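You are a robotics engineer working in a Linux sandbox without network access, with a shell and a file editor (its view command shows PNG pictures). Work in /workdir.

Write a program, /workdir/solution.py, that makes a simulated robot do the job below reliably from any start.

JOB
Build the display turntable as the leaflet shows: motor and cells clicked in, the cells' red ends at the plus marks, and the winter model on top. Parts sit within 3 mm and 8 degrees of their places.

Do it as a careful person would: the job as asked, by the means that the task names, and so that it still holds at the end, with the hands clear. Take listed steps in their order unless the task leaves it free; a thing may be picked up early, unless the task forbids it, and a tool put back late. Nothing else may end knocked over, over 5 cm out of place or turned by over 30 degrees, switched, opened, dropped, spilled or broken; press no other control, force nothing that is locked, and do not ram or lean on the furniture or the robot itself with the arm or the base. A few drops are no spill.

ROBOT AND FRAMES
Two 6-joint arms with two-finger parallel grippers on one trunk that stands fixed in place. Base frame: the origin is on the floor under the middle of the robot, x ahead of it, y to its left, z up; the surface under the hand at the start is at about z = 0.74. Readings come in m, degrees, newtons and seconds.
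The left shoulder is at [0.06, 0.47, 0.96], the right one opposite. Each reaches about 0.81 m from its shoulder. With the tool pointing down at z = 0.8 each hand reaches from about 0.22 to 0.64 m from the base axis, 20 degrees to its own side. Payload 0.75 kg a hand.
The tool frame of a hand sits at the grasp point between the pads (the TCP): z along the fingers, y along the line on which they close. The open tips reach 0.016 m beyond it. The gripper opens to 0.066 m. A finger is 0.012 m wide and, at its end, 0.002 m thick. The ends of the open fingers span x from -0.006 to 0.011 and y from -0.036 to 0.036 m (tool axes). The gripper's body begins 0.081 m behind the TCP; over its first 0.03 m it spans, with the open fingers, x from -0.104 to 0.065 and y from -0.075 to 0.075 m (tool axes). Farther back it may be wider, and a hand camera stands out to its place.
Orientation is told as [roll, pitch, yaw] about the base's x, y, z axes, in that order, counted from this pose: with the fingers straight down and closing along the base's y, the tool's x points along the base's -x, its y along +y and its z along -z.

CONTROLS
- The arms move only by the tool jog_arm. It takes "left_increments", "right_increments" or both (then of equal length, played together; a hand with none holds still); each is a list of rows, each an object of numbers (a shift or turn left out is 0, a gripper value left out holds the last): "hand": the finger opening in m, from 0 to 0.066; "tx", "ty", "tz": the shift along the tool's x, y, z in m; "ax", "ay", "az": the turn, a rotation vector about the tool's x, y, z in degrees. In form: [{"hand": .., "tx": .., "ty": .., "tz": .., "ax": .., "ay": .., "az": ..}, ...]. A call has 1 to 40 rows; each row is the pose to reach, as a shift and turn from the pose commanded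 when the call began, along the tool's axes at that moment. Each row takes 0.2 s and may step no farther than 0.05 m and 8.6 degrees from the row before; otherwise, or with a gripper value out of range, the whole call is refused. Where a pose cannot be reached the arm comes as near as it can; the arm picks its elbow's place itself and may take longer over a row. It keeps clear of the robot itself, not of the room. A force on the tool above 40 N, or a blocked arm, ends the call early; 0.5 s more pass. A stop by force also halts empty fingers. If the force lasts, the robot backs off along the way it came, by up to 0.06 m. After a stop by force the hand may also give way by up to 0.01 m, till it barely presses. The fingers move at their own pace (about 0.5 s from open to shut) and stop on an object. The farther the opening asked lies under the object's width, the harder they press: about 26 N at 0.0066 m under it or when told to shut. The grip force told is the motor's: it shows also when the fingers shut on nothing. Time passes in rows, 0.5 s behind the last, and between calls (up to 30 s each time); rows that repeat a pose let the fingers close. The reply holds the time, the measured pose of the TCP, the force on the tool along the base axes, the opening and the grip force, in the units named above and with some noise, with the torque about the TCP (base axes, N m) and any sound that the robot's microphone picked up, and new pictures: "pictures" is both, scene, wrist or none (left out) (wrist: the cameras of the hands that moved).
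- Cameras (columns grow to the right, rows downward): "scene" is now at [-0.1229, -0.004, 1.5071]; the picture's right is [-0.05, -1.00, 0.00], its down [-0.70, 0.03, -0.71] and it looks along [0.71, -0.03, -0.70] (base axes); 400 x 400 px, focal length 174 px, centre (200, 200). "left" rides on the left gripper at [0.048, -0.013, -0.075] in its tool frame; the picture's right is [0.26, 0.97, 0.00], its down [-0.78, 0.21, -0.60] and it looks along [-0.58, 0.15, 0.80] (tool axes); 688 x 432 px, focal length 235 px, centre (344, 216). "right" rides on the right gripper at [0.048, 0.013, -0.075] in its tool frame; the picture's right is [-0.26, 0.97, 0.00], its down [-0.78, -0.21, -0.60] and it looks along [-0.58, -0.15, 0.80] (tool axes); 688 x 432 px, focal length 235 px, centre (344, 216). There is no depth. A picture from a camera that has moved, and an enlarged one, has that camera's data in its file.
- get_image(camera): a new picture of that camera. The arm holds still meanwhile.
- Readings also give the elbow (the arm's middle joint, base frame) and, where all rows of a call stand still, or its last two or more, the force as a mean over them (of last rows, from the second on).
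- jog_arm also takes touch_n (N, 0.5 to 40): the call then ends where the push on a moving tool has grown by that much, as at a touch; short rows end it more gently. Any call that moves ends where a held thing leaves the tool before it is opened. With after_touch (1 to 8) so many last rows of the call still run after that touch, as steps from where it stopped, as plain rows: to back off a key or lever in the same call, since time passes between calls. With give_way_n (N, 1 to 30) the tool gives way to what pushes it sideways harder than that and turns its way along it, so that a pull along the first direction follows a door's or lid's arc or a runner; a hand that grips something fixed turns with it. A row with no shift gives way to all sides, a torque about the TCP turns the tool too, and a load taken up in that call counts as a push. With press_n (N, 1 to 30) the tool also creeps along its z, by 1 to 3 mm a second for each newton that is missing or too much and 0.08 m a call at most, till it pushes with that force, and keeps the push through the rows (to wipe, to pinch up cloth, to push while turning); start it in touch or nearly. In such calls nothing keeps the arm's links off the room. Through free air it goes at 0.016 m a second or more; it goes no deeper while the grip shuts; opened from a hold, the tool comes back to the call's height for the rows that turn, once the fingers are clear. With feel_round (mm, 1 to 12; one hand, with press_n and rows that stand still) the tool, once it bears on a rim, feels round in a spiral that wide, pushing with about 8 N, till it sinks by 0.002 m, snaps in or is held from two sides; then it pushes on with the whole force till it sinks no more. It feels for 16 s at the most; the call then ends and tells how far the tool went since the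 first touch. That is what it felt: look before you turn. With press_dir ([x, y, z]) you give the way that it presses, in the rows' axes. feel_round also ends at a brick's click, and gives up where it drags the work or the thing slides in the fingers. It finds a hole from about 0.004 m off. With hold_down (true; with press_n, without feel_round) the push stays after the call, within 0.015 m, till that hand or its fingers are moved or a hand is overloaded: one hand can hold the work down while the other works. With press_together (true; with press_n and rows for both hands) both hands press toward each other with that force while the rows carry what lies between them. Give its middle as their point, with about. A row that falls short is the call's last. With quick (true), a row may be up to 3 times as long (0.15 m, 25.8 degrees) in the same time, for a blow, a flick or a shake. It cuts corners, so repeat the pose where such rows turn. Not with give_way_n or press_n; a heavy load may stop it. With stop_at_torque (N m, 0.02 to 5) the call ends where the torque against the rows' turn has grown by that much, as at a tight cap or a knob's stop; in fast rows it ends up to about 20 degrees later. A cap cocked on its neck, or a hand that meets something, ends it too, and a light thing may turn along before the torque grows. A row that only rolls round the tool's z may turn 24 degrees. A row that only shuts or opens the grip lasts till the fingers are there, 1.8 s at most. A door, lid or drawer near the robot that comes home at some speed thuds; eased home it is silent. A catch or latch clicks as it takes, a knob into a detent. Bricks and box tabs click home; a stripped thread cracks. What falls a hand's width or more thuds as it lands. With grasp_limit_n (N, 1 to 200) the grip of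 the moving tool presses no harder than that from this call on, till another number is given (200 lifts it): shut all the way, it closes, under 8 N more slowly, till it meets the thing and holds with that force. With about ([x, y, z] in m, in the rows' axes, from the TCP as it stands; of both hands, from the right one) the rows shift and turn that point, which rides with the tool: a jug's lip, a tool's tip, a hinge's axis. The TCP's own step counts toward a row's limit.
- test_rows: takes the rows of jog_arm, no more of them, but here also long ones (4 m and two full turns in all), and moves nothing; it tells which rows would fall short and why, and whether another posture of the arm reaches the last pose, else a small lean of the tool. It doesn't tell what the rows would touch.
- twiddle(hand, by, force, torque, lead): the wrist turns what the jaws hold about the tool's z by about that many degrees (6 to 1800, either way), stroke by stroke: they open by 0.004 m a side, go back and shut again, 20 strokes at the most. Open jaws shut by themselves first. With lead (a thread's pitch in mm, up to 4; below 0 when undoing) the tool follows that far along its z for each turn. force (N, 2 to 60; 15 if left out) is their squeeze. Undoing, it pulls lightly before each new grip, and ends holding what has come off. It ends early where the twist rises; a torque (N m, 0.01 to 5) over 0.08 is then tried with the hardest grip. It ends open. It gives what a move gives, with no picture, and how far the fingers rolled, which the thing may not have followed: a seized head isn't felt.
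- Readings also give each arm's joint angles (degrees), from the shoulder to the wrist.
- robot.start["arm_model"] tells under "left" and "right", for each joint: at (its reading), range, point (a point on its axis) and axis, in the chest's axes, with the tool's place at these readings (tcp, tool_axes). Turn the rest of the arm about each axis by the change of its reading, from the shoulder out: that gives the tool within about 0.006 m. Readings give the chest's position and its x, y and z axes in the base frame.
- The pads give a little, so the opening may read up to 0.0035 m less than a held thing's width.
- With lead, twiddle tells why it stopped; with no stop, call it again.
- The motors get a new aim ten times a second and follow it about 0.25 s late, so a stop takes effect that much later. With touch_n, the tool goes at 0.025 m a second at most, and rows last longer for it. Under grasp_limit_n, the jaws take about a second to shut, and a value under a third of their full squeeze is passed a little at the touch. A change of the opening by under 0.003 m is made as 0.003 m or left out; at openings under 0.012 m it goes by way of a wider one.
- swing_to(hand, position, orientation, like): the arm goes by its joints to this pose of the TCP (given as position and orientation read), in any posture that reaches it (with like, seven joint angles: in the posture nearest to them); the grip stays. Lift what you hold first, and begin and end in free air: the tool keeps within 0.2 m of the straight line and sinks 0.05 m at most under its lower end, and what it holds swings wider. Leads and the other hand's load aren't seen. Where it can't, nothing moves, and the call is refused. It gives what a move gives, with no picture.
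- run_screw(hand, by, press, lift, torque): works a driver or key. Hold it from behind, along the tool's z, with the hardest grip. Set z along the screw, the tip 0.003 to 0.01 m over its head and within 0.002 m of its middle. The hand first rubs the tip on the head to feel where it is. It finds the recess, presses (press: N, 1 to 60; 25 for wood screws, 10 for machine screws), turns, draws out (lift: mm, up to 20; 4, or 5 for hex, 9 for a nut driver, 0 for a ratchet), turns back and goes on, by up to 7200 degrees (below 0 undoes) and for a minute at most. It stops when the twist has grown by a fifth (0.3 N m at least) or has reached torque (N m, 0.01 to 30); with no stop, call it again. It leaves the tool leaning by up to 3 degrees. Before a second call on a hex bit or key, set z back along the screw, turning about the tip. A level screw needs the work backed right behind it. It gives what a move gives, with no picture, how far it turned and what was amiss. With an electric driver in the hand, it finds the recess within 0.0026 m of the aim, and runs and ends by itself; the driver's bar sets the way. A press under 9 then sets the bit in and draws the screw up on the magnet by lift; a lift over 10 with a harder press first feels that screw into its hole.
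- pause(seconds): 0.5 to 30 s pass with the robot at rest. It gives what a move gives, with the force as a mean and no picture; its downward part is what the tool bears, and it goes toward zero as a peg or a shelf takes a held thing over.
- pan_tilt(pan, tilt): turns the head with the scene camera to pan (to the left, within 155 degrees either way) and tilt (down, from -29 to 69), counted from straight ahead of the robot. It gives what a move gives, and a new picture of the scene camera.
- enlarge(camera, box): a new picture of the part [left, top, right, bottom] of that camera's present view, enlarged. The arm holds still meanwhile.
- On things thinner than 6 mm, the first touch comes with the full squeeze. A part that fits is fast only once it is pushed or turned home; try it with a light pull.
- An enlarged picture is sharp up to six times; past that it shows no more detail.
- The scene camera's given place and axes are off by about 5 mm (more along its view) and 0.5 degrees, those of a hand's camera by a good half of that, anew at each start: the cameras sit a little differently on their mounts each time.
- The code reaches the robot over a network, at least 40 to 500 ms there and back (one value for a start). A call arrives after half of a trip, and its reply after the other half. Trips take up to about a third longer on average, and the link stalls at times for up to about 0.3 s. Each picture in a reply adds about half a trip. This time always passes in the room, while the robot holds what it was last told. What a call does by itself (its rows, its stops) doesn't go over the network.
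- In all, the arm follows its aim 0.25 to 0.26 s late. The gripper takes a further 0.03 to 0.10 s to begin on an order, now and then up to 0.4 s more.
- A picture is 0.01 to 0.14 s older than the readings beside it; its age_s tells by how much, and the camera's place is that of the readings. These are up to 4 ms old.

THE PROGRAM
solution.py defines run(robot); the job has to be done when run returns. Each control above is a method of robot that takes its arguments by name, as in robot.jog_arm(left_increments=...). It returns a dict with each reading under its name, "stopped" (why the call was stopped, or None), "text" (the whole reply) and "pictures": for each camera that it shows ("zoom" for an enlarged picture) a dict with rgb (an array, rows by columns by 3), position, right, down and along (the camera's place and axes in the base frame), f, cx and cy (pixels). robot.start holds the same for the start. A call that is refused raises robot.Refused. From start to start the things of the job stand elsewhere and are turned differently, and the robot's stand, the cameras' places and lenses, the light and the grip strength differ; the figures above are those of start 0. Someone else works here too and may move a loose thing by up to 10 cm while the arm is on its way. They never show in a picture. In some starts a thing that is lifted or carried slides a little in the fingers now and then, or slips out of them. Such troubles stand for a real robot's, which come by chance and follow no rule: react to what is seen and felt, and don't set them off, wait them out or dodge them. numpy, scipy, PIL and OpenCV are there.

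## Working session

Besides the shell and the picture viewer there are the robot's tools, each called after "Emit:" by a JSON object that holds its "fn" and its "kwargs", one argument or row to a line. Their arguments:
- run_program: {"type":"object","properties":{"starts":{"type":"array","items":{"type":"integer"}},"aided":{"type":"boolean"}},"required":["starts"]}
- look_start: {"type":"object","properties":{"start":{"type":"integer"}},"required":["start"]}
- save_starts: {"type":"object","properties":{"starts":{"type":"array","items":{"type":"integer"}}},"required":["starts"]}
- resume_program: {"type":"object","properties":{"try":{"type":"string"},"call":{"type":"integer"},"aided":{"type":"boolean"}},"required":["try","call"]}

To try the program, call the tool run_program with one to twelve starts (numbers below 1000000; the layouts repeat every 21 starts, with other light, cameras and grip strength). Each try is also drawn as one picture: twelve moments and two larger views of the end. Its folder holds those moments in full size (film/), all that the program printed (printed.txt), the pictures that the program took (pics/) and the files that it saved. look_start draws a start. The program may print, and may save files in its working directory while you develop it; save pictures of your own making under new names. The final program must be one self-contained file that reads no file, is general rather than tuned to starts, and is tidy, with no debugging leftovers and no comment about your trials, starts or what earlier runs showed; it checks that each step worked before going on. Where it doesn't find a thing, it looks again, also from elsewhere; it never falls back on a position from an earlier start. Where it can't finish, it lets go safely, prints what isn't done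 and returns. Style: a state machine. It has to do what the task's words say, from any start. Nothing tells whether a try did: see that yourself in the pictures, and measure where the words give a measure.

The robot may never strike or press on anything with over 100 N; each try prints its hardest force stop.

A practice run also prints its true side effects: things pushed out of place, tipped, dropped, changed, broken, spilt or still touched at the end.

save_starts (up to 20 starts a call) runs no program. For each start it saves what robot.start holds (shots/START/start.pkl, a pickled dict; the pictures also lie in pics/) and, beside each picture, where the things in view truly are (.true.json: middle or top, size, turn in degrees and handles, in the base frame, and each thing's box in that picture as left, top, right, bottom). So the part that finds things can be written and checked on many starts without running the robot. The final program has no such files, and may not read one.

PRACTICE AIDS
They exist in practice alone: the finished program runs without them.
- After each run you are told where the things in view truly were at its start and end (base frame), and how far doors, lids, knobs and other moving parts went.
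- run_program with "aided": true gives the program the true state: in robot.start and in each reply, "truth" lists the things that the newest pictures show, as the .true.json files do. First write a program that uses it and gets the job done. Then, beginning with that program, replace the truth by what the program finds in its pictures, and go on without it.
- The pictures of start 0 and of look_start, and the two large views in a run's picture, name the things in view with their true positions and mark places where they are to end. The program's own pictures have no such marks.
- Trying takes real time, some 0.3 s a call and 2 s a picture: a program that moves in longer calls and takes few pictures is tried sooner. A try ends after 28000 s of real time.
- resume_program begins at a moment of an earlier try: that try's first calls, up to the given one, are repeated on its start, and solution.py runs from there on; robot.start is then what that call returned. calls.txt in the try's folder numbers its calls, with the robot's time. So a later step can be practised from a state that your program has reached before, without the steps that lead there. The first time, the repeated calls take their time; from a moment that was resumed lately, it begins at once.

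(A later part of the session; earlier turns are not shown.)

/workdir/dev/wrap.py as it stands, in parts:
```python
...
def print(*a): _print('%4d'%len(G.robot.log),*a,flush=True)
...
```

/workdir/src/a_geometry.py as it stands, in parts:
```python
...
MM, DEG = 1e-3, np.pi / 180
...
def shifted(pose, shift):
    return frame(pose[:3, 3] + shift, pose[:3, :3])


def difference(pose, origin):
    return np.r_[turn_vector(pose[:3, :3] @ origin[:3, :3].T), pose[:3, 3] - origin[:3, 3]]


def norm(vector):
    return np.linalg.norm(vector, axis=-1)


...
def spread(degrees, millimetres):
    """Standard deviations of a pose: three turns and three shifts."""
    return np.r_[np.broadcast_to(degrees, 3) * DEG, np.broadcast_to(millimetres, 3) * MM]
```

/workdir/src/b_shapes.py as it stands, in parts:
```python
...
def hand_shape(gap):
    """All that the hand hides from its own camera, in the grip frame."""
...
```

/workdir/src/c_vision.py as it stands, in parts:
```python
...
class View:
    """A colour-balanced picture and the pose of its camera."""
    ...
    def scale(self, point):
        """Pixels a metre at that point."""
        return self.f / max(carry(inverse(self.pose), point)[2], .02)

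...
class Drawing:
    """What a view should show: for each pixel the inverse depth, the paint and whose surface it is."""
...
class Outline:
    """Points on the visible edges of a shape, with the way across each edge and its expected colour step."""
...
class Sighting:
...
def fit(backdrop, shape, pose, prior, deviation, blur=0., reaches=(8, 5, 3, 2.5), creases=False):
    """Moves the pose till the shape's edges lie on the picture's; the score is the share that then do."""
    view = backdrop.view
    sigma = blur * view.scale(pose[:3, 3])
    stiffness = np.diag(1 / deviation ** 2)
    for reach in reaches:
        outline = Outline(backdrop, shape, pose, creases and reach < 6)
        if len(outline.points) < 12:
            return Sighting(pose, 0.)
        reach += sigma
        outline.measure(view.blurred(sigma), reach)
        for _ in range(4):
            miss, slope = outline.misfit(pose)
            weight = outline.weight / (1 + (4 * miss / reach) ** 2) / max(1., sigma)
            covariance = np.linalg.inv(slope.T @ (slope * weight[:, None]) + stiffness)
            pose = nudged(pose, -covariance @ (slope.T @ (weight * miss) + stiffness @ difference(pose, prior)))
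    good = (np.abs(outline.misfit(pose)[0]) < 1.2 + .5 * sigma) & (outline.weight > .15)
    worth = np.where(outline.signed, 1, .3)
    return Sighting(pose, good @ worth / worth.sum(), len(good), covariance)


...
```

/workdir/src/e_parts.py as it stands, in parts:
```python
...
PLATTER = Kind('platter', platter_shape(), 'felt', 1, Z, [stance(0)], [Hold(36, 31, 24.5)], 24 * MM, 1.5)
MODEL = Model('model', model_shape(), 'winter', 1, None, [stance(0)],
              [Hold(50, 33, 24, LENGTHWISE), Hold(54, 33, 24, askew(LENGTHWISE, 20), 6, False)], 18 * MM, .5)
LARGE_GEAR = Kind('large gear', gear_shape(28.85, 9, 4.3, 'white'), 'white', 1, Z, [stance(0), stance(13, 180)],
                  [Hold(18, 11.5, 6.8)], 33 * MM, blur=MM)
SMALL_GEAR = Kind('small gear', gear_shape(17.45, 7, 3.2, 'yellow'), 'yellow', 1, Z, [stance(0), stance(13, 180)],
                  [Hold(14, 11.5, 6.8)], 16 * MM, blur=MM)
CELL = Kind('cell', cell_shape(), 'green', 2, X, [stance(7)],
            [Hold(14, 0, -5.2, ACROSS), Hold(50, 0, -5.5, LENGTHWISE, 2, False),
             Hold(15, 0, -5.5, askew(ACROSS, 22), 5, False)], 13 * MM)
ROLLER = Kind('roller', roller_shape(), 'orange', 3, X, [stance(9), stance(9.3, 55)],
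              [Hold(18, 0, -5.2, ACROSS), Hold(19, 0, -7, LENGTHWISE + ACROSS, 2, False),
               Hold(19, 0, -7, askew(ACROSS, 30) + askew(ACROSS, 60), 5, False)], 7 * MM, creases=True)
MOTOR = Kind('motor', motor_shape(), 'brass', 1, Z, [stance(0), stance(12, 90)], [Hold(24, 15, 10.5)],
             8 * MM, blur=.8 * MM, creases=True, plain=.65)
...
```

```bash
cd /workdir; cat > dev/lv.py <<'E'
import sys,glob,pickle,time
exec(''.join(open(f).read() for f in sorted(glob.glob('/workdir/src/*.py')))+open('/workdir/dev/dbg.py').read())
def loadview(f,shrink=1.):
    png,ff,c,pose,bodies,screens,gap=pickle.load(open(f,'rb')); im=cv2.imdecode(png,-1)
    if shrink!=1: im=cv2.resize(im,None,fx=shrink,fy=shrink,interpolation=cv2.INTER_AREA)
    v=View(dict(rgb=im,f=ff*shrink,cx=(c[0]+.5)*shrink,cy=(c[1]+.5)*shrink),pose,np.ones(3)); v.screens=[(hand_shape(gap),p) for p in screens]
    return v,bodies
KIND={k.name.replace(' ',''):k for k in (CELL,ROLLER,MOTOR,SMALL_GEAR,LARGE_GEAR,PLATTER,MODEL)}
E
cat dev/sv.py | head -30
python3 - <<'E'
import re
p='/workdir/src/c_vision.py'; s=open(p).read()
s=s.replace("""    sigma = blur * view.scale(pose[:3, 3])
    stiffness = np.diag(1 / deviation ** 2)
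    for reach in reaches:
        outline = Outline(backdrop, shape, pose, creases and reach < 6)
        if len(outline.points) < 12:
            return Sighting(pose, 0.)
        reach += sigma
""","""    scale = view.scale(pose[:3, 3])
    sigma, stiffness = blur * scale, np.diag(1 / deviation ** 2)
    for reach in reaches:
        outline = Outline(backdrop, shape, pose, creases and reach < 6)
        if len(outline.points) < 12:
            return Sighting(pose, 0.)
        reach = round(max(reach, reach ** 2 * .04 * MM * scale) + sigma)
""")
open(p,'w').write(s)
E
cat > dev/t2.py <<'E'
exec(open('/workdir/dev/lv.py').read())
rng=np.random.default_rng(0)
for name in sys.argv[1].split(','):
    k=KIND[name]; fs=sorted(glob.glob(f'runs/017_start4/v*_held{name}.pkl'))[:7]+sorted(glob.glob(f'runs/017_start4/v*_loose{name}.pkl'))[:6]
    for blur in map(float,sys.argv[2].split(',')):
        k.blur=blur*MM; out=[]
        for f in fs:
            v,(p,)=loadview(f); b=Drawing(v,[]); held='held' in f
            dev=spread([.3,.3,.3],[3,.1,2]) if held else spread([.1,.1,10],[10,10,3])
            s=k.fit(b,p,dev); d=difference(s.pose,p)[5]*1e3
            ok=sum(norm(difference(k.fit(b,shifted(s.pose,X*x*MM),dev).pose,s.pose)[3:])<.7*MM for x in (-2.5,2.5))
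            out.append('%s%.2f/%.1f/%d'%('h' if held else 'l',s.score,d,ok))
        print(name,blur,' '.join(out))
E
python3 dev/t2.py cell,roller 0,0.25,0.4,0.6; python3 dev/t2.py motor 0.4,0.8; python3 dev/t2.py smallgear,largegear 0.6,1
```

```text
exec(open('/workdir/dev/lv.py').read())
def scenelog(s):
    log=pickle.load(open(f'/workdir/runs/008_start{s}/log.pkl','rb'))
    whole=[r['pictures']['scene'] for n,k,r,c in log if n=='pan_tilt'][0]; tiles=[r['pictures']['zoom'] for n,k,r,c in log if n=='enlarge']
    T=[]
    for n,k,r,c in log:
        for t in r.get('truth',[]):
            if not any(u['name']==t['name'] and np.allclose(u['centre'],t['centre'],atol=2e-3) for u in T): T.append(t)
    return whole,tiles,T
class FakeScene:
    """Replays logged tiles: serves any box from the best logged tile."""
    def __init__(s,whole,tiles): s.whole,s.tiles,s.n=whole,tiles,0
    def pan_tilt(s,**k): return dict(pictures=dict(scene=s.whole))
    def enlarge(s,camera,box):
        s.n+=1; return dict(pictures=dict(zoom=s.tiles[min(s.n,len(s.tiles))-1]))
NAMES={'green cell':CELL,'orange roller':ROLLER,'small motor':MOTOR,'small gear':SMALL_GEAR,'large gear':LARGE_GEAR,'turntable platter':PLATTER,'turntable base':BASE,'mounted winter model':MODEL}
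def drawsurvey(sv):
    im=overlay(sv.view,[t.body for t in sv.things],g=1); c=sv.clutter(); 
    for lo,col in ((.005,(0,0,255)),(.02,(255,0,255))):
        m=(c>lo).astype(np.uint8); im[(cv2.dilate(m,np.ones((3,3)))-m)>0]=col
    return np.ascontiguousarray(np.rot90(im))
cell 0.0 h0.82/-0.0/2 h0.73/-0.0/2 h0.64/-0.2/2 h0.63/-0.0/2 l0.95/-0.2/2 l0.62/-0.1/2 l0.97/1.5/2 l0.61/-0.0/2 l0.97/-0.0/2 l0.70/-0.2/2
cell 0.25 h0.71/0.0/2 h0.67/-0.0/2 h0.53/0.0/2 h0.55/0.0/2 l0.84/-0.2/2 l0.54/-0.0/2 l0.95/1.4/2 l0.50/-0.1/2 l0.90/-0.0/2 l0.72/-0.2/2
cell 0.4 h0.95/0.2/2 h0.89/0.1/2 h0.78/0.2/2 h0.78/0.3/2 l1.00/-0.5/2 l0.77/-0.2/2 l0.98/1.2/2 l0.98/-0.4/2 l0.99/-0.2/2 l0.97/-0.4/2
cell 0.6 h0.95/0.2/2 h0.91/0.2/2 h0.78/0.3/2 h0.77/0.5/2 l1.00/-1.0/1 l0.93/-0.4/2 l0.99/1.0/2 l0.99/-0.7/2 l0.99/-0.3/2 l0.98/-0.6/2
roller 0.0 h0.69/0.1/2 h0.67/0.1/2 h0.67/0.0/2 h0.66/0.0/2 h0.67/0.1/2 h0.65/-0.0/2 h0.66/0.1/2 l0.87/-1.3/2 l0.84/-0.3/2 l0.86/-0.1/2 l0.81/0.5/2 l0.86/-2.1/2 l0.81/-1.7/2
roller 0.25 h0.73/0.2/2 h0.73/0.2/2 h0.74/0.1/2 h0.73/0.1/2 h0.73/0.2/2 h0.72/0.1/2 h0.71/0.1/2 l0.87/-1.3/2 l0.83/-0.4/2 l0.84/-0.5/2 l0.79/0.2/2 l0.81/-2.2/2 l0.79/-1.9/2
roller 0.4 h0.73/0.3/2 h0.74/0.4/2 h0.76/0.2/2 h0.73/0.2/2 h0.74/0.4/2 h0.74/0.3/2 h0.74/0.1/2 l0.86/-1.6/2 l0.85/-0.5/2 l0.84/-1.5/2 l0.79/-0.3/2 l0.81/-2.8/2 l0.80/-2.1/2
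roller 0.6 h0.75/0.4/2 h0.72/0.4/2 h0.76/0.3/2 h0.75/0.4/2 h0.75/0.5/2 h0.74/0.5/2 h0.75/0.4/2 l0.88/-1.9/2 l0.83/-0.9/2 l0.83/-2.7/2 l0.81/-1.1/2 l0.80/-3.3/2 l0.80/-2.5/2
motor 0.4 h0.50/-2.2/2 h0.54/-1.2/2 h0.48/-1.9/2 h0.56/-2.7/2 h0.51/-3.0/2 h0.49/-2.8/2 l0.45/-1.3/0 l0.47/2.7/2 l0.38/1.9/1 l0.46/0.6/0 l0.47/1.1/2 l0.46/-1.0/0
motor 0.8 h0.66/0.0/2 h0.73/-0.1/2 h0.69/0.4/2 h0.73/0.2/2 h0.71/0.5/2 h0.69/0.0/2 l0.62/-4.7/1 l0.63/0.7/2 l0.61/-0.2/2 l0.71/0.1/2 l0.72/0.5/2 l0.60/1.3/1
smallgear 0.6 h0.76/-1.0/2 h0.77/-0.8/2 l0.79/1.4/2 l0.76/0.1/1 l0.68/3.6/1 l0.74/0.1/1
smallgear 1.0 h0.81/-0.1/2 h0.83/0.0/2 l0.96/0.3/2 l0.93/0.3/2 l0.84/3.0/2 l0.95/-0.1/2
largegear 0.6 h0.82/-0.3/2 h0.81/-0.3/2 h0.80/-0.3/2 h0.83/-0.3/2 h0.84/-0.2/2 h0.81/-0.3/2 h0.85/-0.2/2 l0.87/0.8/2 l0.85/0.7/2
largegear 1.0 h0.81/-0.1/2 h0.87/-0.1/2 h0.87/-0.1/2 h0.86/-0.1/2 h0.86/-0.0/2 h0.86/-0.0/2 h0.87/0.0/2 l0.94/0.1/2 l0.92/-0.0/2
```

```bash
cd /workdir; wc -l src/*.py dev/*.py; cat src/a_geometry.py src/b_shapes.py
```

```text
    98 src/a_geometry.py
   157 src/b_shapes.py
   260 src/c_vision.py
    84 src/c_vision2.py
   309 src/d_arm.py
   182 src/e_parts.py
   151 src/f_survey.py
    87 src/g_plan.py
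   469 src/h_builder.py
    22 dev/aims.py
     6 dev/an12.py
    18 dev/an17.py
     6 dev/an17b.py
    50 dev/an7.py
    33 dev/an7b.py
    21 dev/ank.py
    37 dev/basemodel.py
    30 dev/dbg.py
    11 dev/drift.py
    31 dev/dry.py
    28 dev/e1.py
    28 dev/e2.py
    28 dev/e3.py
    22 dev/e4.py
    19 dev/e5.py
    20 dev/e6.py
    74 dev/fitbase.py
    37 dev/fitfinger.py
    47 dev/fitgen.py
    24 dev/fitparts.py
    39 dev/fitsmall.py
    31 dev/kin.py
    24 dev/lay.py
    53 dev/lib0.py
     8 dev/lv.py
    24 dev/mktpl.py
    14 dev/mont.py
    13 dev/noise.py
    17 dev/ortho.py
    15 dev/plot.py
    21 dev/sv.py
    30 dev/t1.py
    13 dev/t2.py
    32 dev/tank.py
   125 dev/vis0.py
    96 dev/wrap.py
    86 dev/x1.py
    16 dev/x1a.py
    18 dev/x2.py
    19 dev/x3.py
    69 dev/x4.py
    11 dev/x5.py
  3163 total
"""Builds the display turntable in the leaflet's order: cells, motor, gears, rollers, platter, model.

The scene camera finds the things, the hand cameras fit their shapes, and a state machine
fetches, seats and checks one part after the other.  Lengths are metres and angles radians,
except in the shapes, which are drawn in millimetres.
"""
import copy
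import enum
import itertools
from dataclasses import dataclass

import cv2
import numpy as np
from scipy import ndimage, optimize
from scipy.spatial import ConvexHull

MM, DEG = 1e-3, np.pi / 180
X, Y, Z = np.eye(3)
TOOL_DOWN = np.diag([-1., 1., -1.])


class Trouble(Exception):
    """A step did not work; the state machine decides what to do about it."""


# ---------------------------------------------------------------- geometry

def turn(vector):
    return cv2.Rodrigues(np.array(vector, float))[0]


def turn_vector(rotation):
    return cv2.Rodrigues(np.ascontiguousarray(rotation))[0].ravel()


def frame(place=(0, 0, 0), rotation=np.eye(3)):
    pose = np.eye(4)
    pose[:3, :3], pose[:3, 3] = rotation, place
    return pose


def flat(x, y, z=0., yaw=0.):
    return frame((x, y, z), turn(Z * yaw))


def inverse(pose):
    return frame(-pose[:3, :3].T @ pose[:3, 3], pose[:3, :3].T)


def carry(pose, points):
    return np.asarray(points) @ pose[:3, :3].T + pose[:3, 3]


def nudged(pose, change):
    """The pose turned about its own origin by change[:3] and shifted by change[3:], in the outer axes."""
    return frame(pose[:3, 3] + change[3:6], turn(change[:3]) @ pose[:3, :3])


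def shifted(pose, shift):
    return frame(pose[:3, 3] + shift, pose[:3, :3])


def difference(pose, origin):
    return np.r_[turn_vector(pose[:3, :3] @ origin[:3, :3].T), pose[:3, 3] - origin[:3, 3]]


def norm(vector):
    return np.linalg.norm(vector, axis=-1)


def unit(vector):
    return vector / np.maximum(norm(vector), 1e-12)[..., None]


def heading(vector):
    return np.arctan2(vector[1], vector[0])


def wrapped(angle):
    return (angle + np.pi) % (2 * np.pi) - np.pi


def between(a, b):
    """The shortest rotation vector that takes direction a to direction b."""
    cross = np.cross(a, b)
    return unit(cross) * np.arctan2(norm(cross), a @ b)


def apart(pose, other):
    """The level distance between two poses."""
    return norm(pose[:2, 3] - other[:2, 3])


def spread(degrees, millimetres):
    """Standard deviations of a pose: three turns and three shifts."""
    return np.r_[np.broadcast_to(degrees, 3) * DEG, np.broadcast_to(millimetres, 3) * MM]


# ---------------------------------------------------------------- shapes

PAINTS = dict(table=(165, 165, 165), dark=(30, 30, 30), floor=(125, 125, 125), post=(85, 85, 85),
              steel=(120, 120, 120), bed=(55, 55, 55), finger=(25, 25, 25), red=(160, 45, 35),
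              green=(40, 90, 55), orange=(170, 80, 30), yellow=(180, 140, 30), white=(190, 184, 170),
              brass=(120, 90, 20), felt=(125, 40, 48), bore=(85, 80, 70), winter=(150, 150, 150), hidden=(0, 0, 0))
PAINT = {name: index for index, name in enumerate(PAINTS)}
COLOURS = np.array(list(PAINTS.values()), float)
ALONG_X = frame(rotation=np.array([[0, 0, 1], [1, 0, 0], [0, 1, 0]]))


class Shape:
    """A closed surface of flat, painted faces."""

    def __init__(self):
        self.corners, self.faces, self.paints = [], [], []

    def add(self, corners, faces, paints, pose):
        self.faces += [np.array(face) + len(self.corners) for face in faces]
        self.paints += [PAINT[paint] for paint in np.broadcast_to(paints, len(faces))]
        self.corners += list(carry(pose, np.array(corners) * MM))
        return self

    def lathe(self, profile, paints, pose=np.eye(4), sides=32):
        """Turns (radius, height) points about z: a solid if they begin on the axis, else a ring."""
        solid = profile[0][0] == 0
        paints = list(np.broadcast_to(paints, len(profile) - solid))
        rings = profile[1:-1] if solid else profile
        angles, grow = np.arange(sides) * 2 * np.pi / sides, 2 / (1 + np.cos(np.pi / sides))
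        corners = [(r * grow * np.cos(a), r * grow * np.sin(a), z) for r, z in rings for a in angles]
        faces, painted = [], []
        for j in range(len(rings) - solid):
            low, high = j * sides, (j + 1) % len(rings) * sides
            faces += [(low + i, low + (i + 1) % sides, high + (i + 1) % sides, high + i) for i in range(sides)]
            painted += [paints[j + solid]] * sides
        if solid:
            faces += [range(sides - 1, -1, -1), range(len(corners) - sides, len(corners))]
            painted += [paints[0], paints[-1]]
        return self.add(corners, faces, painted, pose)

    def prism(self, outline, low, high, paint, pose=np.eye(4)):
        n = len(outline)
        faces = [range(n - 1, -1, -1), range(n, 2 * n)] + [(i, (i + 1) % n, n + (i + 1) % n, n + i) for i in range(n)]
        return self.add([(x, y, z) for z in (low, high) for x, y in outline], faces, paint, pose)

    def hull(self, corners, paint, pose=np.eye(4)):
        corners = np.array(corners, float)
        hull = ConvexHull(corners)
        faces = [face if np.cross(*np.diff(corners[face], axis=0)) @ plane[:3] > 0 else face[::-1]
                 for face, plane in zip(hull.simplices, hull.equations)]
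        return self.add(corners, faces, paint, pose)

    def done(self):
        self.corners, self.paints = np.array(self.corners), np.array(self.paints)
        loops = [(face, np.roll(face, -1)) for face in self.faces]
        self.normals = unit(np.array([np.cross(self.corners[a], self.corners[b]).sum(0) for a, b in loops]))
        self.anchors = self.corners[[face[0] for face in self.faces]]
        owner = {edge: index for index, loop in enumerate(loops) for edge in zip(*loop)}
        self.edges = np.array([(a, b, index, owner[b, a]) for (a, b), index in owner.items() if a < b])
        return self


def oblong(x, y):
    return [(-x, -y), (x, -y), (x, y), (-x, y)]


def spot(x, y, z=0., degrees=0.):
    return flat(x * MM, y * MM, z * MM, degrees * DEG)


FLOOR = 8 * MM
POST, RING, BAYS, FORKS = (-33.23, 33.23), (-57.23, 33.23), (-30, -60), (90, 210, 330)


def base_shape():
    """Origin: on the floor plate under the spindle; +x toward the plus marks, -y toward the switch."""
    shape = Shape().lathe([(0, -8), (89, -8), (89, 0), (0, 0)], 'floor', sides=48)
    shape.lathe([(92, 0), (92, 13.9), (88, 13.9), (88, 0)], 'dark', sides=96)
    for place, radius, top in (((0, 0), 4, 50), (POST, 3, 33)):
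        shape.lathe([(0, 0), (2 * radius, 0), (2 * radius, 18), (0, 18)], ['post', 'post', 'floor'], spot(*place))
        shape.lathe([(0, 18), (radius, 18), (radius, top - 2.3), (radius - 1.15, top), (0, top)], 'steel', spot(*place), 20)
    shape.lathe([(15.45, 0), (15.45, 6.9), (13.7, 6.9), (12.33, 5.5), (12.33, 0)], 'dark', spot(*RING))
    half = [(6.45, 0), (6.45, 30.85), (4.6, 30.85), (2.9, 28.4), (2.9, 24.35)]
    for degrees, (low, high) in itertools.product(FORKS, ((63.1, 66.35), (77.7, 81))):
        shape.prism(half + [(-y, z) for y, z in half[::-1]], low, high, 'dark', spot(0, 0, 0, degrees) @ ALONG_X)
    for y in BAYS:
        shape.prism(oblong(25.2, 4.05), 0, 1.2, 'bed', spot(0, y))
        for degrees, x in itertools.product((0, 180), (-18, 18)):
            clip = [(7.65, 0), (10.55, 0), (10.55, 10.7), (9.1, 10.7), (7.65, 8.7)]
            shape.prism(clip, x - 2.9, x + 2.9, 'dark', spot(0, y, 0, degrees) @ ALONG_X)
        for degrees in (90, 270):
            contact = [(25.75, 0), (26.65, 0), (26.65, 11), (28.7, 13.8), (27.8, 14.3), (25.75, 11)]
            shape.prism(contact, -5.8, 5.8, 'steel', spot(0, y, 0, degrees) @ ALONG_X)
        shape.prism(oblong(6.5, 1.58), 0, .15, 'red', spot(38, y)).prism(oblong(1.58, 6.5), 0, .15, 'red', spot(38, y))
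        shape.prism(oblong(6.5, 1.58), 0, .15, 'bed', spot(-38, y))
    return shape.prism(oblong(8.8, 2), 2.2, 9.5, 'red', spot(0, -92.4)).done()


def cell_shape():
    """Along x, the red end at +x."""
    profile = [(0, -25), (6.4, -25), (7, -24.4), (7, 9), (7, 23), (6.4, 23.6), (2.6, 23.6), (2.6, 25), (0, 25)]
    return Shape().lathe(profile, ['steel', 'green', 'green', 'red', 'red', 'red', 'steel', 'steel'], ALONG_X, 24).done()


def roller_shape():
    half = [(0, 9.5), (2.5, 9.5), (2.5, 5), (7.6, 5), (9, 3.6)]
    paints = ['steel'] * 2 + ['orange'] * 5 + ['steel'] * 2
    return Shape().lathe([(r, -x) for r, x in half] + half[::-1], paints, ALONG_X, 24).done()


def motor_shape():
    shape = Shape().lathe([(0, 0), (10.9, 0), (12, 1.1), (12, 15.9), (10.9, 17), (0, 17)], 'steel')
    return shape.lathe([(0, 18), (6, 18), (6, 24), (0, 24)], 'brass', sides=24).done()


def gear_shape(radius, hub, bore, paint):
    """The disc's radius is taken halfway up the teeth."""
    profile = [(radius, 0), (radius, 5.3), (hub, 5.3), (hub, 13), (bore, 13), (bore, 0)]
    return Shape().lathe(profile, [paint] * 4 + ['bore', paint], sides=40).done()


def platter_shape():
    shape = Shape().lathe([(0, 0), (91, 0), (91, 21), (87, 21), (0, 21)], ['dark'] * 3 + ['felt'], sides=96)
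    return shape.lathe([(0, 21), (18, 21), (18, 35), (16, 37), (0, 37)], 'dark').done()


def model_shape():
    """Origin: under the middle of the mount; the gun points along -y."""
    shape = Shape().lathe([(0, 0), (25, 0), (25, 20), (0, 20)], 'yellow').prism(oblong(23.5, 46), 20, 26, 'dark')
    hull = [(25, -40, 26), (25, 49, 26), (25, 49, 39.5), (25, -25, 39.5), (25, -40, 36), (15, -50, 33), (15, -50, 26)]
    turret = [(16, -11, 39.5), (7, -22, 39.5), (16, 22, 39.5), (14.5, -10, 51), (6, -21, 51), (14.5, 20, 51)]
    for piece in (hull, turret, [(1.5, y, z) for y in (-83, -21) for z in (44.5, 47)]):
        shape.hull(piece + [(-x, y, z) for x, y, z in piece], 'winter')
    return shape.done()


def fingertips_shape(gap):
    """In the grip frame: the origin lies between the ends of the fingers, which point along z."""
    finger = [(x, y, 0) for x in (-5, 5) for y in (-.13, 1.5)]
    finger += [(-20.8, 4.35, -45), (14.1, 4.35, -45), (14.1, 21.7, -45), (-20.8, 14.2, -45)]
    shape = Shape()
    for side in (1, -1):
        shape.hull(np.array(finger) * (1, side, 1), 'finger', frame(Y * side * gap / 2))
    shape.done().paints[shape.normals[:, 2] < -.9] = PAINT['hidden']
    return shape


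def hand_shape(gap):
    """All that the hand hides from its own camera, in the grip frame."""
    finger = [(x, y, 0) for x in (-5, 5) for y in (-.13, 1.5)] + [(-33, 7.5, -78), (16, 5, -52), (16, 25.5, -52), (-33, 30, -78)]
    root = [(x, y, z) for x, z in ((14, -49), (25, -60), (25, -75), (-33, -78)) for y in (7, 38)]
    shape = Shape().prism(oblong(28, 62), -88, -76, 'hidden', spot(-10, 0))
    for side, piece in itertools.product((1, -1), (finger, root)):
        shape.hull(np.array(piece) * (1, side, 1), 'hidden', frame(Y * side * gap / 2))
    return shape.done()
```

```bash
cd /workdir; cat src/c_vision.py src/c_vision2.py
```

```text
# ---------------------------------------------------------------- pictures

def camera_pose(picture):
    left, _, right = np.linalg.svd(np.array([picture['right'], picture['down'], picture['along']], float).T)
    return frame(picture['position'], left @ right)


def grey_gains(rgb):
    """Channel gains that make the table, which fills most of the picture, neutral."""
    pixels = cv2.blur(rgb, (5, 5))[::4, ::4].reshape(-1, 3) + 1.
    level = pixels.mean(1)
    pixels = pixels[(level > .6 * np.median(level)) & (pixels.max(1) < 250)]
    return 1 / np.median(pixels / pixels.mean(1, keepdims=True), 0)


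class View:
    """A colour-balanced picture and the pose of its camera."""

    def __init__(self, picture, pose, gains):
        self.image = picture['rgb'].astype(np.float32) * gains.astype(np.float32)
        self.f, self.centre = picture['f'], np.array([picture['cx'], picture['cy']]) - .5
        self.size = np.array(self.image.shape[1::-1])
        self.pose, self.screens, self.blurs = pose, [], {}

    def blurred(self, sigma):
        sigma = round(max(.7, sigma) * 2) / 2 + .2
        if sigma not in self.blurs:
            self.blurs[sigma] = cv2.GaussianBlur(self.image, (0, 0), sigma) * max(1, sigma / 1.2)
        return self.blurs[sigma]

    def pixels(self, points):
        """Of points in the camera's axes."""
        return points[..., :2] / np.maximum(points[..., 2:], 1e-3) * self.f + self.centre

    def project(self, points):
        return self.pixels(carry(inverse(self.pose), points))

    def on_level(self, pixel, height):
        ray = self.pose[:3, :3] @ np.r_[(pixel - self.centre) / self.f, 1]
        return self.pose[:3, 3] + ray * (height - self.pose[2, 3]) / ray[2]

    def scale(self, point):
        """Pixels a metre at that point."""
        return self.f / max(carry(inverse(self.pose), point)[2], .02)

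    def inside(self, pixels, margin=0):
        return ((pixels > margin) & (pixels < self.size - 1 - margin)).all(-1)

    def around(self, point, radius):
        """The part of the picture near a point."""
        half = radius * self.scale(point)
        low = np.clip(self.project(point) - half, 0, self.size - 9).astype(int)
        high = np.clip(self.project(point) + half, low + 9, self.size).astype(int)
        part = copy.copy(self)
        part.image, part.centre, part.size, part.blurs = self.image[low[1]:high[1], low[0]:high[0]], self.centre - low, high - low, {}
        return part


def overhead(eye, level, corner, size):
    """An empty view straight down from the eye; on the level a pixel is a millimetre, and the first lies at the corner."""
    picture = dict(rgb=np.zeros(size[::-1] + (3,)), f=(eye[2] - level) / MM,
                   cx=(eye[0] - corner[0]) / MM + .5, cy=(corner[1] - eye[1]) / MM + .5)
    return View(picture, frame(eye, turn(X * np.pi)), np.ones(3))


def sample(image, pixels):
    pixels = pixels.astype(np.float32)
    return cv2.remap(image, pixels[..., 0], pixels[..., 1], cv2.INTER_LINEAR, borderMode=cv2.BORDER_REPLICATE)


class Drawing:
    """What a view should show: for each pixel the inverse depth, the paint and whose surface it is."""

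    def __init__(self, view, bodies):
        self.view, size = view, view.size[::-1]
        self.nearness, self.paint, self.owner = np.zeros(size, np.float32), np.zeros(size, np.int8), np.zeros(size, np.int8)
        for shape, pose in view.screens:
            self.draw(shape, pose, 0)
        for shape, pose in bodies:
            self.draw(shape, inverse(view.pose) @ pose, 0)

    def including(self, shape, pose):
        other = copy.copy(self)
        other.nearness, other.paint, other.owner = self.nearness.copy(), self.paint.copy(), self.owner.copy()
        other.draw(shape, inverse(self.view.pose) @ pose, 1)
        return other

    def draw(self, shape, pose, owner):
        view = self.view
        corners, normals = carry(pose, shape.corners), shape.normals @ pose[:3, :3].T
        offsets = (normals * carry(pose, shape.anchors)).sum(1)
        pixels = np.clip(view.pixels(corners), -2e4, 2e4)
        xs, ys = (((np.arange(n) - c) / view.f).astype(np.float32) for n, c in zip(view.size, view.centre))
        for index in np.flatnonzero(offsets < -1e-5):
            face = shape.faces[index]
            outline, depths = pixels[face], corners[face, 2]
            x0, y0 = np.maximum(outline.min(0), 0).astype(int)
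            x1, y1 = np.minimum(outline.max(0) + 2, view.size).astype(int)
            if x1 <= x0 or y1 <= y0 or depths.max() < .004:
                continue
            mask = np.zeros((y1 - y0, x1 - x0), np.uint8)
            cv2.fillPoly(mask, [np.round((outline - (x0, y0)) * 16).astype(np.int32)], 1, shift=4)
            a, b, c = normals[index] / offsets[index]
            nearness = np.clip(a * xs[x0:x1] + b * ys[y0:y1, None] + c, 1 / depths.max(), 1 / max(depths.min(), .004))
            window = np.s_[y0:y1, x0:x1]
            mask = (mask > 0) & (nearness > self.nearness[window])
            self.nearness[window][mask] = nearness[mask]
            self.paint[window][mask], self.owner[window][mask] = shape.paints[index], owner


def heights(bodies, level, corner, size):
    """The top of the bodies over the level, on the grid of an overhead view; also that view."""
    view = overhead(np.r_[corner + np.array(size) * (MM / 2, -MM / 2), level + 200], level, corner, size)
    return np.maximum(200 - 1 / np.maximum(Drawing(view, bodies).nearness, 1 / 200), 0), view


def contrast_table():
    """For each pair of paints: the colour direction of the step between them, and whether its sign is known."""
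    level = COLOURS.mean(1)
    hue = COLOURS - level[:, None]
    step, vivid = hue[None] - hue[:, None], norm(hue) > 25
    coloured = (vivid[None] | vivid[:, None]) & (norm(step) > 20)
    ratio = np.log((level[None] + 1) / (level[:, None] + 1))
    ratio[PAINT['steel']] *= .6
    ratio[:, PAINT['steel']] *= .6
    shaded = ~coloured & (np.abs(ratio) > .6)
    tinted = ~coloured & ~shaded & (norm(step) > 10)
    direction = np.ones(step.shape) / 3 ** .5
    direction[shaded] *= np.sign(ratio[shaded])[:, None]
    direction[coloured], direction[tinted] = unit(step[coloured]), 3 * unit(step[tinted])
    return direction, coloured | shaded | tinted


STEP_COLOUR, STEP_SIGNED = contrast_table()


class Outline:
    """Points on the visible edges of a shape, with the way across each edge and its expected colour step."""

    def __init__(self, backdrop, shape, pose, creases=False, spacing=3.):
        view, drawing = backdrop.view, backdrop.including(shape, pose)
        pose = inverse(view.pose) @ pose
        corners = carry(pose, shape.corners)
        facing = ((shape.normals @ pose[:3, :3].T) * carry(pose, shape.anchors)).sum(1) < 0
        start, end, one, two = shape.edges.T
        border = (facing[one] != facing[two]) | facing[one] & (shape.paints[one] != shape.paints[two])
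        if creases:
            border |= facing[one] & ((shape.normals[one] * shape.normals[two]).sum(1) < .8)
        start, end, one, two = shape.edges[border & (corners[start, 2] > .01) & (corners[end, 2] > .01)].T
        runs = view.pixels(corners[end]) - view.pixels(corners[start])
        totals = np.r_[0, np.cumsum(np.minimum(norm(runs), 2000))]
        marks = np.arange(spacing / 2, totals[-1], spacing)
        edge = np.searchsorted(totals, marks) - 1
        share = ((marks - totals[edge]) / np.diff(totals)[edge])[:, None]
        points = shape.corners[start[edge]] * (1 - share) + shape.corners[end[edge]] * share
        pixels, depth = view.pixels(carry(pose, points)), carry(pose, points)[:, 2]
        across = unit(runs[edge]) @ [[0, 1], [-1, 0]]

        def beside(layer, distance):
            where = np.clip(np.round(pixels + distance * across).astype(int), 0, view.size - 1)
            return layer[where[:, 1], where[:, 0]]

        own = shape.paints[np.where(facing[one], one, two)[edge]]
        before, after = beside(drawing.paint, -1.6), beside(drawing.paint, 1.6)
        nearness = np.array([beside(drawing.nearness, -1.6), beside(drawing.nearness, 1.6)])
        slack = .5 * MM + 2.5 * depth / view.f
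        keep = view.inside(pixels, 4) & (nearness.min(0) * (depth - slack) < 1) & (nearness.max(0) * (depth - 3 * slack) < 1)
        keep &= (before == own) & (beside(drawing.owner, -1.6) > 0) | (after == own) & (beside(drawing.owner, 1.6) > 0)
        keep &= (before == beside(drawing.paint, -2.8)) & (after == beside(drawing.paint, 2.8))
        for distance in (-5, -1.6, 1.6, 5):
            keep &= beside(drawing.paint, distance) != PAINT['hidden']
        if not creases:
            keep &= STEP_SIGNED[before, after]
        self.view, self.points, self.pixels, self.across = view, points[keep], pixels[keep], across[keep]
        self.colour, self.signed = STEP_COLOUR[before, after][keep], STEP_SIGNED[before, after][keep]

    def measure(self, image, reach):
        """Finds each edge in the picture within reach pixels; sets self.found and self.weight."""
        steps = np.arange(-reach - 1.5, reach + 1.51, .5)
        line = self.pixels[:, None] + steps[:, None] * self.across[:, None]
        along = (self.across @ [[0, 1], [-1, 0]])[:, None]
        profile = (sum(sample(image, line + k * along) for k in (-1, 0, 1)) / 3 * self.colour[:, None]).sum(2)
        slope = profile[:, 2:] - profile[:, :-2]
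        slope = np.where(self.signed[:, None], slope, np.abs(slope))
        left, middle, right, steps = slope[:, :-2], slope[:, 1:-1], slope[:, 2:], steps[2:-2]
        peaks = np.where((middle >= left) & (middle >= right), middle, 0)
        best = np.arange(len(peaks)), np.argmax(peaks * np.exp(-.5 * (steps / reach) ** 2), 1)
        bend = np.minimum(left[best] - 2 * middle[best] + right[best], -1e-6)
        offset = steps[best[1]] + np.clip(.25 * (left[best] - right[best]) / bend, -.3, .3)
        self.found = self.pixels + offset[:, None] * self.across
        self.weight = np.clip((peaks[best] - 2) / 8, 0, 1) * np.where(self.signed, 1, .4)

    def misfit(self, pose):
        """The distances to the found edges in pixels, and their derivatives by a nudge of the pose."""
        view, world = self.view, carry(pose, self.points)
        seen = carry(inverse(view.pose), world)
        slope = np.c_[self.across, -(self.across * seen[:, :2]).sum(1) / seen[:, 2]] * view.f / seen[:, 2:]
        slope = slope @ view.pose[:3, :3].T
        return ((view.pixels(seen) - self.found) * self.across).sum(1), np.c_[np.cross(world - pose[:3, 3], slope), slope]


@dataclass
class Sighting:
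    pose: np.ndarray
    score: float
    count: int = 0
    covariance: np.ndarray = None


def fit(backdrop, shape, pose, prior, deviation, blur=0., reaches=(8, 5, 3, 2.5), creases=False):
    """Moves the pose till the shape's edges lie on the picture's; the score is the share that then do."""
    view = backdrop.view
    scale = view.scale(pose[:3, 3])
    sigma, stiffness = blur * scale, np.diag(1 / deviation ** 2)
    for reach in reaches:
        outline = Outline(backdrop, shape, pose, creases and reach < 6)
        if len(outline.points) < 12:
            return Sighting(pose, 0.)
        reach = round(max(reach, reach ** 2 * .04 * MM * scale) + sigma)
        outline.measure(view.blurred(sigma), reach)
        for _ in range(4):
            miss, slope = outline.misfit(pose)
            weight = outline.weight / (1 + (4 * miss / reach) ** 2) / max(1., sigma)
            covariance = np.linalg.inv(slope.T @ (slope * weight[:, None]) + stiffness)
            pose = nudged(pose, -covariance @ (slope.T @ (weight * miss) + stiffness @ difference(pose, prior)))
    good = (np.abs(outline.misfit(pose)[0]) < 1.2 + .5 * sigma) & (outline.weight > .15)
    worth = np.where(outline.signed, 1, .3)
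    return Sighting(pose, good @ worth / worth.sum(), len(good), covariance)


def search(backdrop, shape, poses, radius, blur=0., level=True):
    """Slides the shape's outline over the picture for each pose; gives the best place, moved on its level."""
    view = backdrop.view
    scale = view.scale(poses[0][:3, 3])
    stride = max(1, round(radius * scale / 16))
    image = view.blurred(max(blur * scale, stride, 1))
    slopes = np.concatenate([cv2.Sobel(image, cv2.CV_32F, *order) / 8 for order in ((1, 0), (0, 1))], 2)
    steps = np.arange(-round(radius * scale / stride), round(radius * scale / stride) + 1) * stride
    best = Sighting(poses[0], 0.)
    for pose in poses:
        outline = Outline(backdrop, shape, pose)
        if len(outline.points) < 10:
            continue
        some = np.s_[::len(outline.points) // 250 + 1]
        pixels, across, colour = np.round(outline.pixels[some]).astype(int), outline.across[some], outline.colour[some]
        columns = np.clip(pixels[:, 0, None, None] + steps, 0, view.size[0] - 1)
        rows = np.clip(pixels[:, 1, None, None] + steps[:, None], 0, view.size[1] - 1)
        local = slopes[rows, columns]
        dx, dy = (np.einsum('nijc,nc->nij', part, colour) for part in (local[..., :3], local[..., 3:]))
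        cosine = (dx * across[:, 0, None, None] + dy * across[:, 1, None, None]) / (np.hypot(dx, dy) + 3)
        scores = (cosine * np.abs(cosine)).mean(0)
        row, column = np.unravel_index(scores.argmax(), scores.shape)
        if scores[row, column] > best.score:
            shift = np.array([steps[column], steps[row]])
            place = view.on_level(view.project(pose[:3, 3]) + shift, pose[2, 3]) if level else \
                pose[:3, 3] + view.pose[:3, :2] @ shift / scale
            best = Sighting(frame(place, pose[:3, :3]), scores[row, column])
    return best




# The winter model seen from above, dark (0) to light (9), in 2 mm squares; the gun points to the left.
MODEL_LOOK = """
....620112567643546554323444334566666545566655544
.546641133467752445555322344444677778758788868877
.655454333346651124233210111332455677758678869999
.665555455554210010000000000000111333446545656777
5666777776763100112333444445443222234457744556665
6654556776641111125778877788877543333456743445566
4445556776512320157778777778878877545788854434666
2356667776423212576677788878888888656778864434666
4566666665431125777777788878888888655678854445666
4566554454320167887778788888888888644457853456667
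4555432343211278888888877788888888644457854456678
5555333343245578888888888888888888543357833456678
6777777777667678888888888888888888643258843456666
6665653565455578888888888888888888654578853445566
5677742255233378888788777788888888656688854444567
5777763235322368886678788878888888646778854455677
5677774346323346887878788888888888645789954555567
5577777776212544787888889888888888657889855545567
5555688887522554578888888889988888667899955555677
5666788888645766567888988899998877778899844544556
5546787888755546656677777778887767788999622443345
.434664466533321332222333222334455566654222333445
.634666556666654554343442432345788889635454459999
.665643346787666677773344877776889999549865469999
....656667777667789886566898887898998459998779999
"""


class Camouflage:
    """Finds the winter model, whose outline hardly shows against the table, by its markings."""

    def __init__(self, shape):
        digits = np.array([list(row) for row in MODEL_LOOK.split()])
        grey = np.where(digits == '.', '5', digits).astype(np.float32)
        x, y = np.meshgrid(np.arange(-24, 25, 2) * MM, np.arange(-48, 49, 2) * MM, indexing='ij')
        tops, above = heights([(shape, np.eye(4))], 0., np.array([-.03, .06]), (60, 120))
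        z = sample(tops, above.project(np.dstack([x, y, 0 * x])))
        self.shape, known = shape, (digits != '.') & (z > .02)
        self.points = np.dstack([x, y, z])[known]
        self.patterns = {band: self.band(grey, band, 1 / (2 * MM))[known] for band in ((2.5, 12), (1, 5))}

    @staticmethod
    def band(grey, band, scale):
        fine, coarse = (cv2.GaussianBlur(grey, (0, 0), size * MM * scale) for size in band)
        return fine - coarse

    def matcher(self, backdrop, pose, band):
        """A function that tells for poses near this one, each shifted in many ways, how well the markings agree."""
        view = backdrop.view
        image = self.band(np.log(view.image.mean(2) + 20), band, view.scale(pose[:3, 3] + Z * .04))
        hidden = (backdrop.paint == PAINT['hidden']).astype(np.float32)
        seen = carry(inverse(view.pose) @ pose, self.points)
        nearness = sample(backdrop.including(self.shape, pose).nearness, view.pixels(seen)[None])[0]
        some = nearness * (seen[:, 2] - 4 * MM) < 1 if band[0] < 2 else np.s_[::3]
        points, pattern = self.points[some], self.patterns[band][some]

        def agreement(pose, shifts=np.zeros((1, 3))):
            pixels = view.project(carry(pose, points) + shifts[:, None])
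            values = sample(image, pixels) * view.inside(pixels) * (1 - sample(hidden, pixels))
            used = (values != 0).mean(1)
            return values @ pattern / np.sqrt(((values ** 2).sum(1) + 1e-2) * (pattern @ pattern) * np.maximum(used, .8))
        return agreement if len(points) > 100 else lambda pose, shifts=[0]: np.zeros(len(shifts))

    def search(self, backdrop, poses, radius):
        steps = np.arange(-radius, radius + MM, 3 * MM)
        shifts = np.array([(x, y, 0) for x in steps for y in steps])
        agreement = self.matcher(backdrop, poses[0], (2.5, 12))
        scores = np.array([agreement(pose, shifts) for pose in poses])
        return [shifted(poses[index], shifts[scores[index].argmax()]) for index in np.argsort(-scores.max(1))[:4]]

    def fit(self, backdrop, pose, prior, deviation):
        agreement, step = self.matcher(backdrop, pose, (1, 5)), np.minimum(deviation, spread(2, 1.5))

        def cost(change):
            moved = nudged(pose, change * step)
            return .004 * ((difference(moved, prior) / deviation) ** 2).sum() - agreement(moved)[0]
        best = optimize.minimize(cost, np.zeros(6), method='Nelder-Mead',
                                 options=dict(initial_simplex=np.r_[np.zeros((1, 6)), np.eye(6)], xatol=.05, fatol=1e-3))
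        pose = nudged(pose, best.x * step)
        return Sighting(pose, 1.3 * agreement(pose)[0], len(self.points))
```

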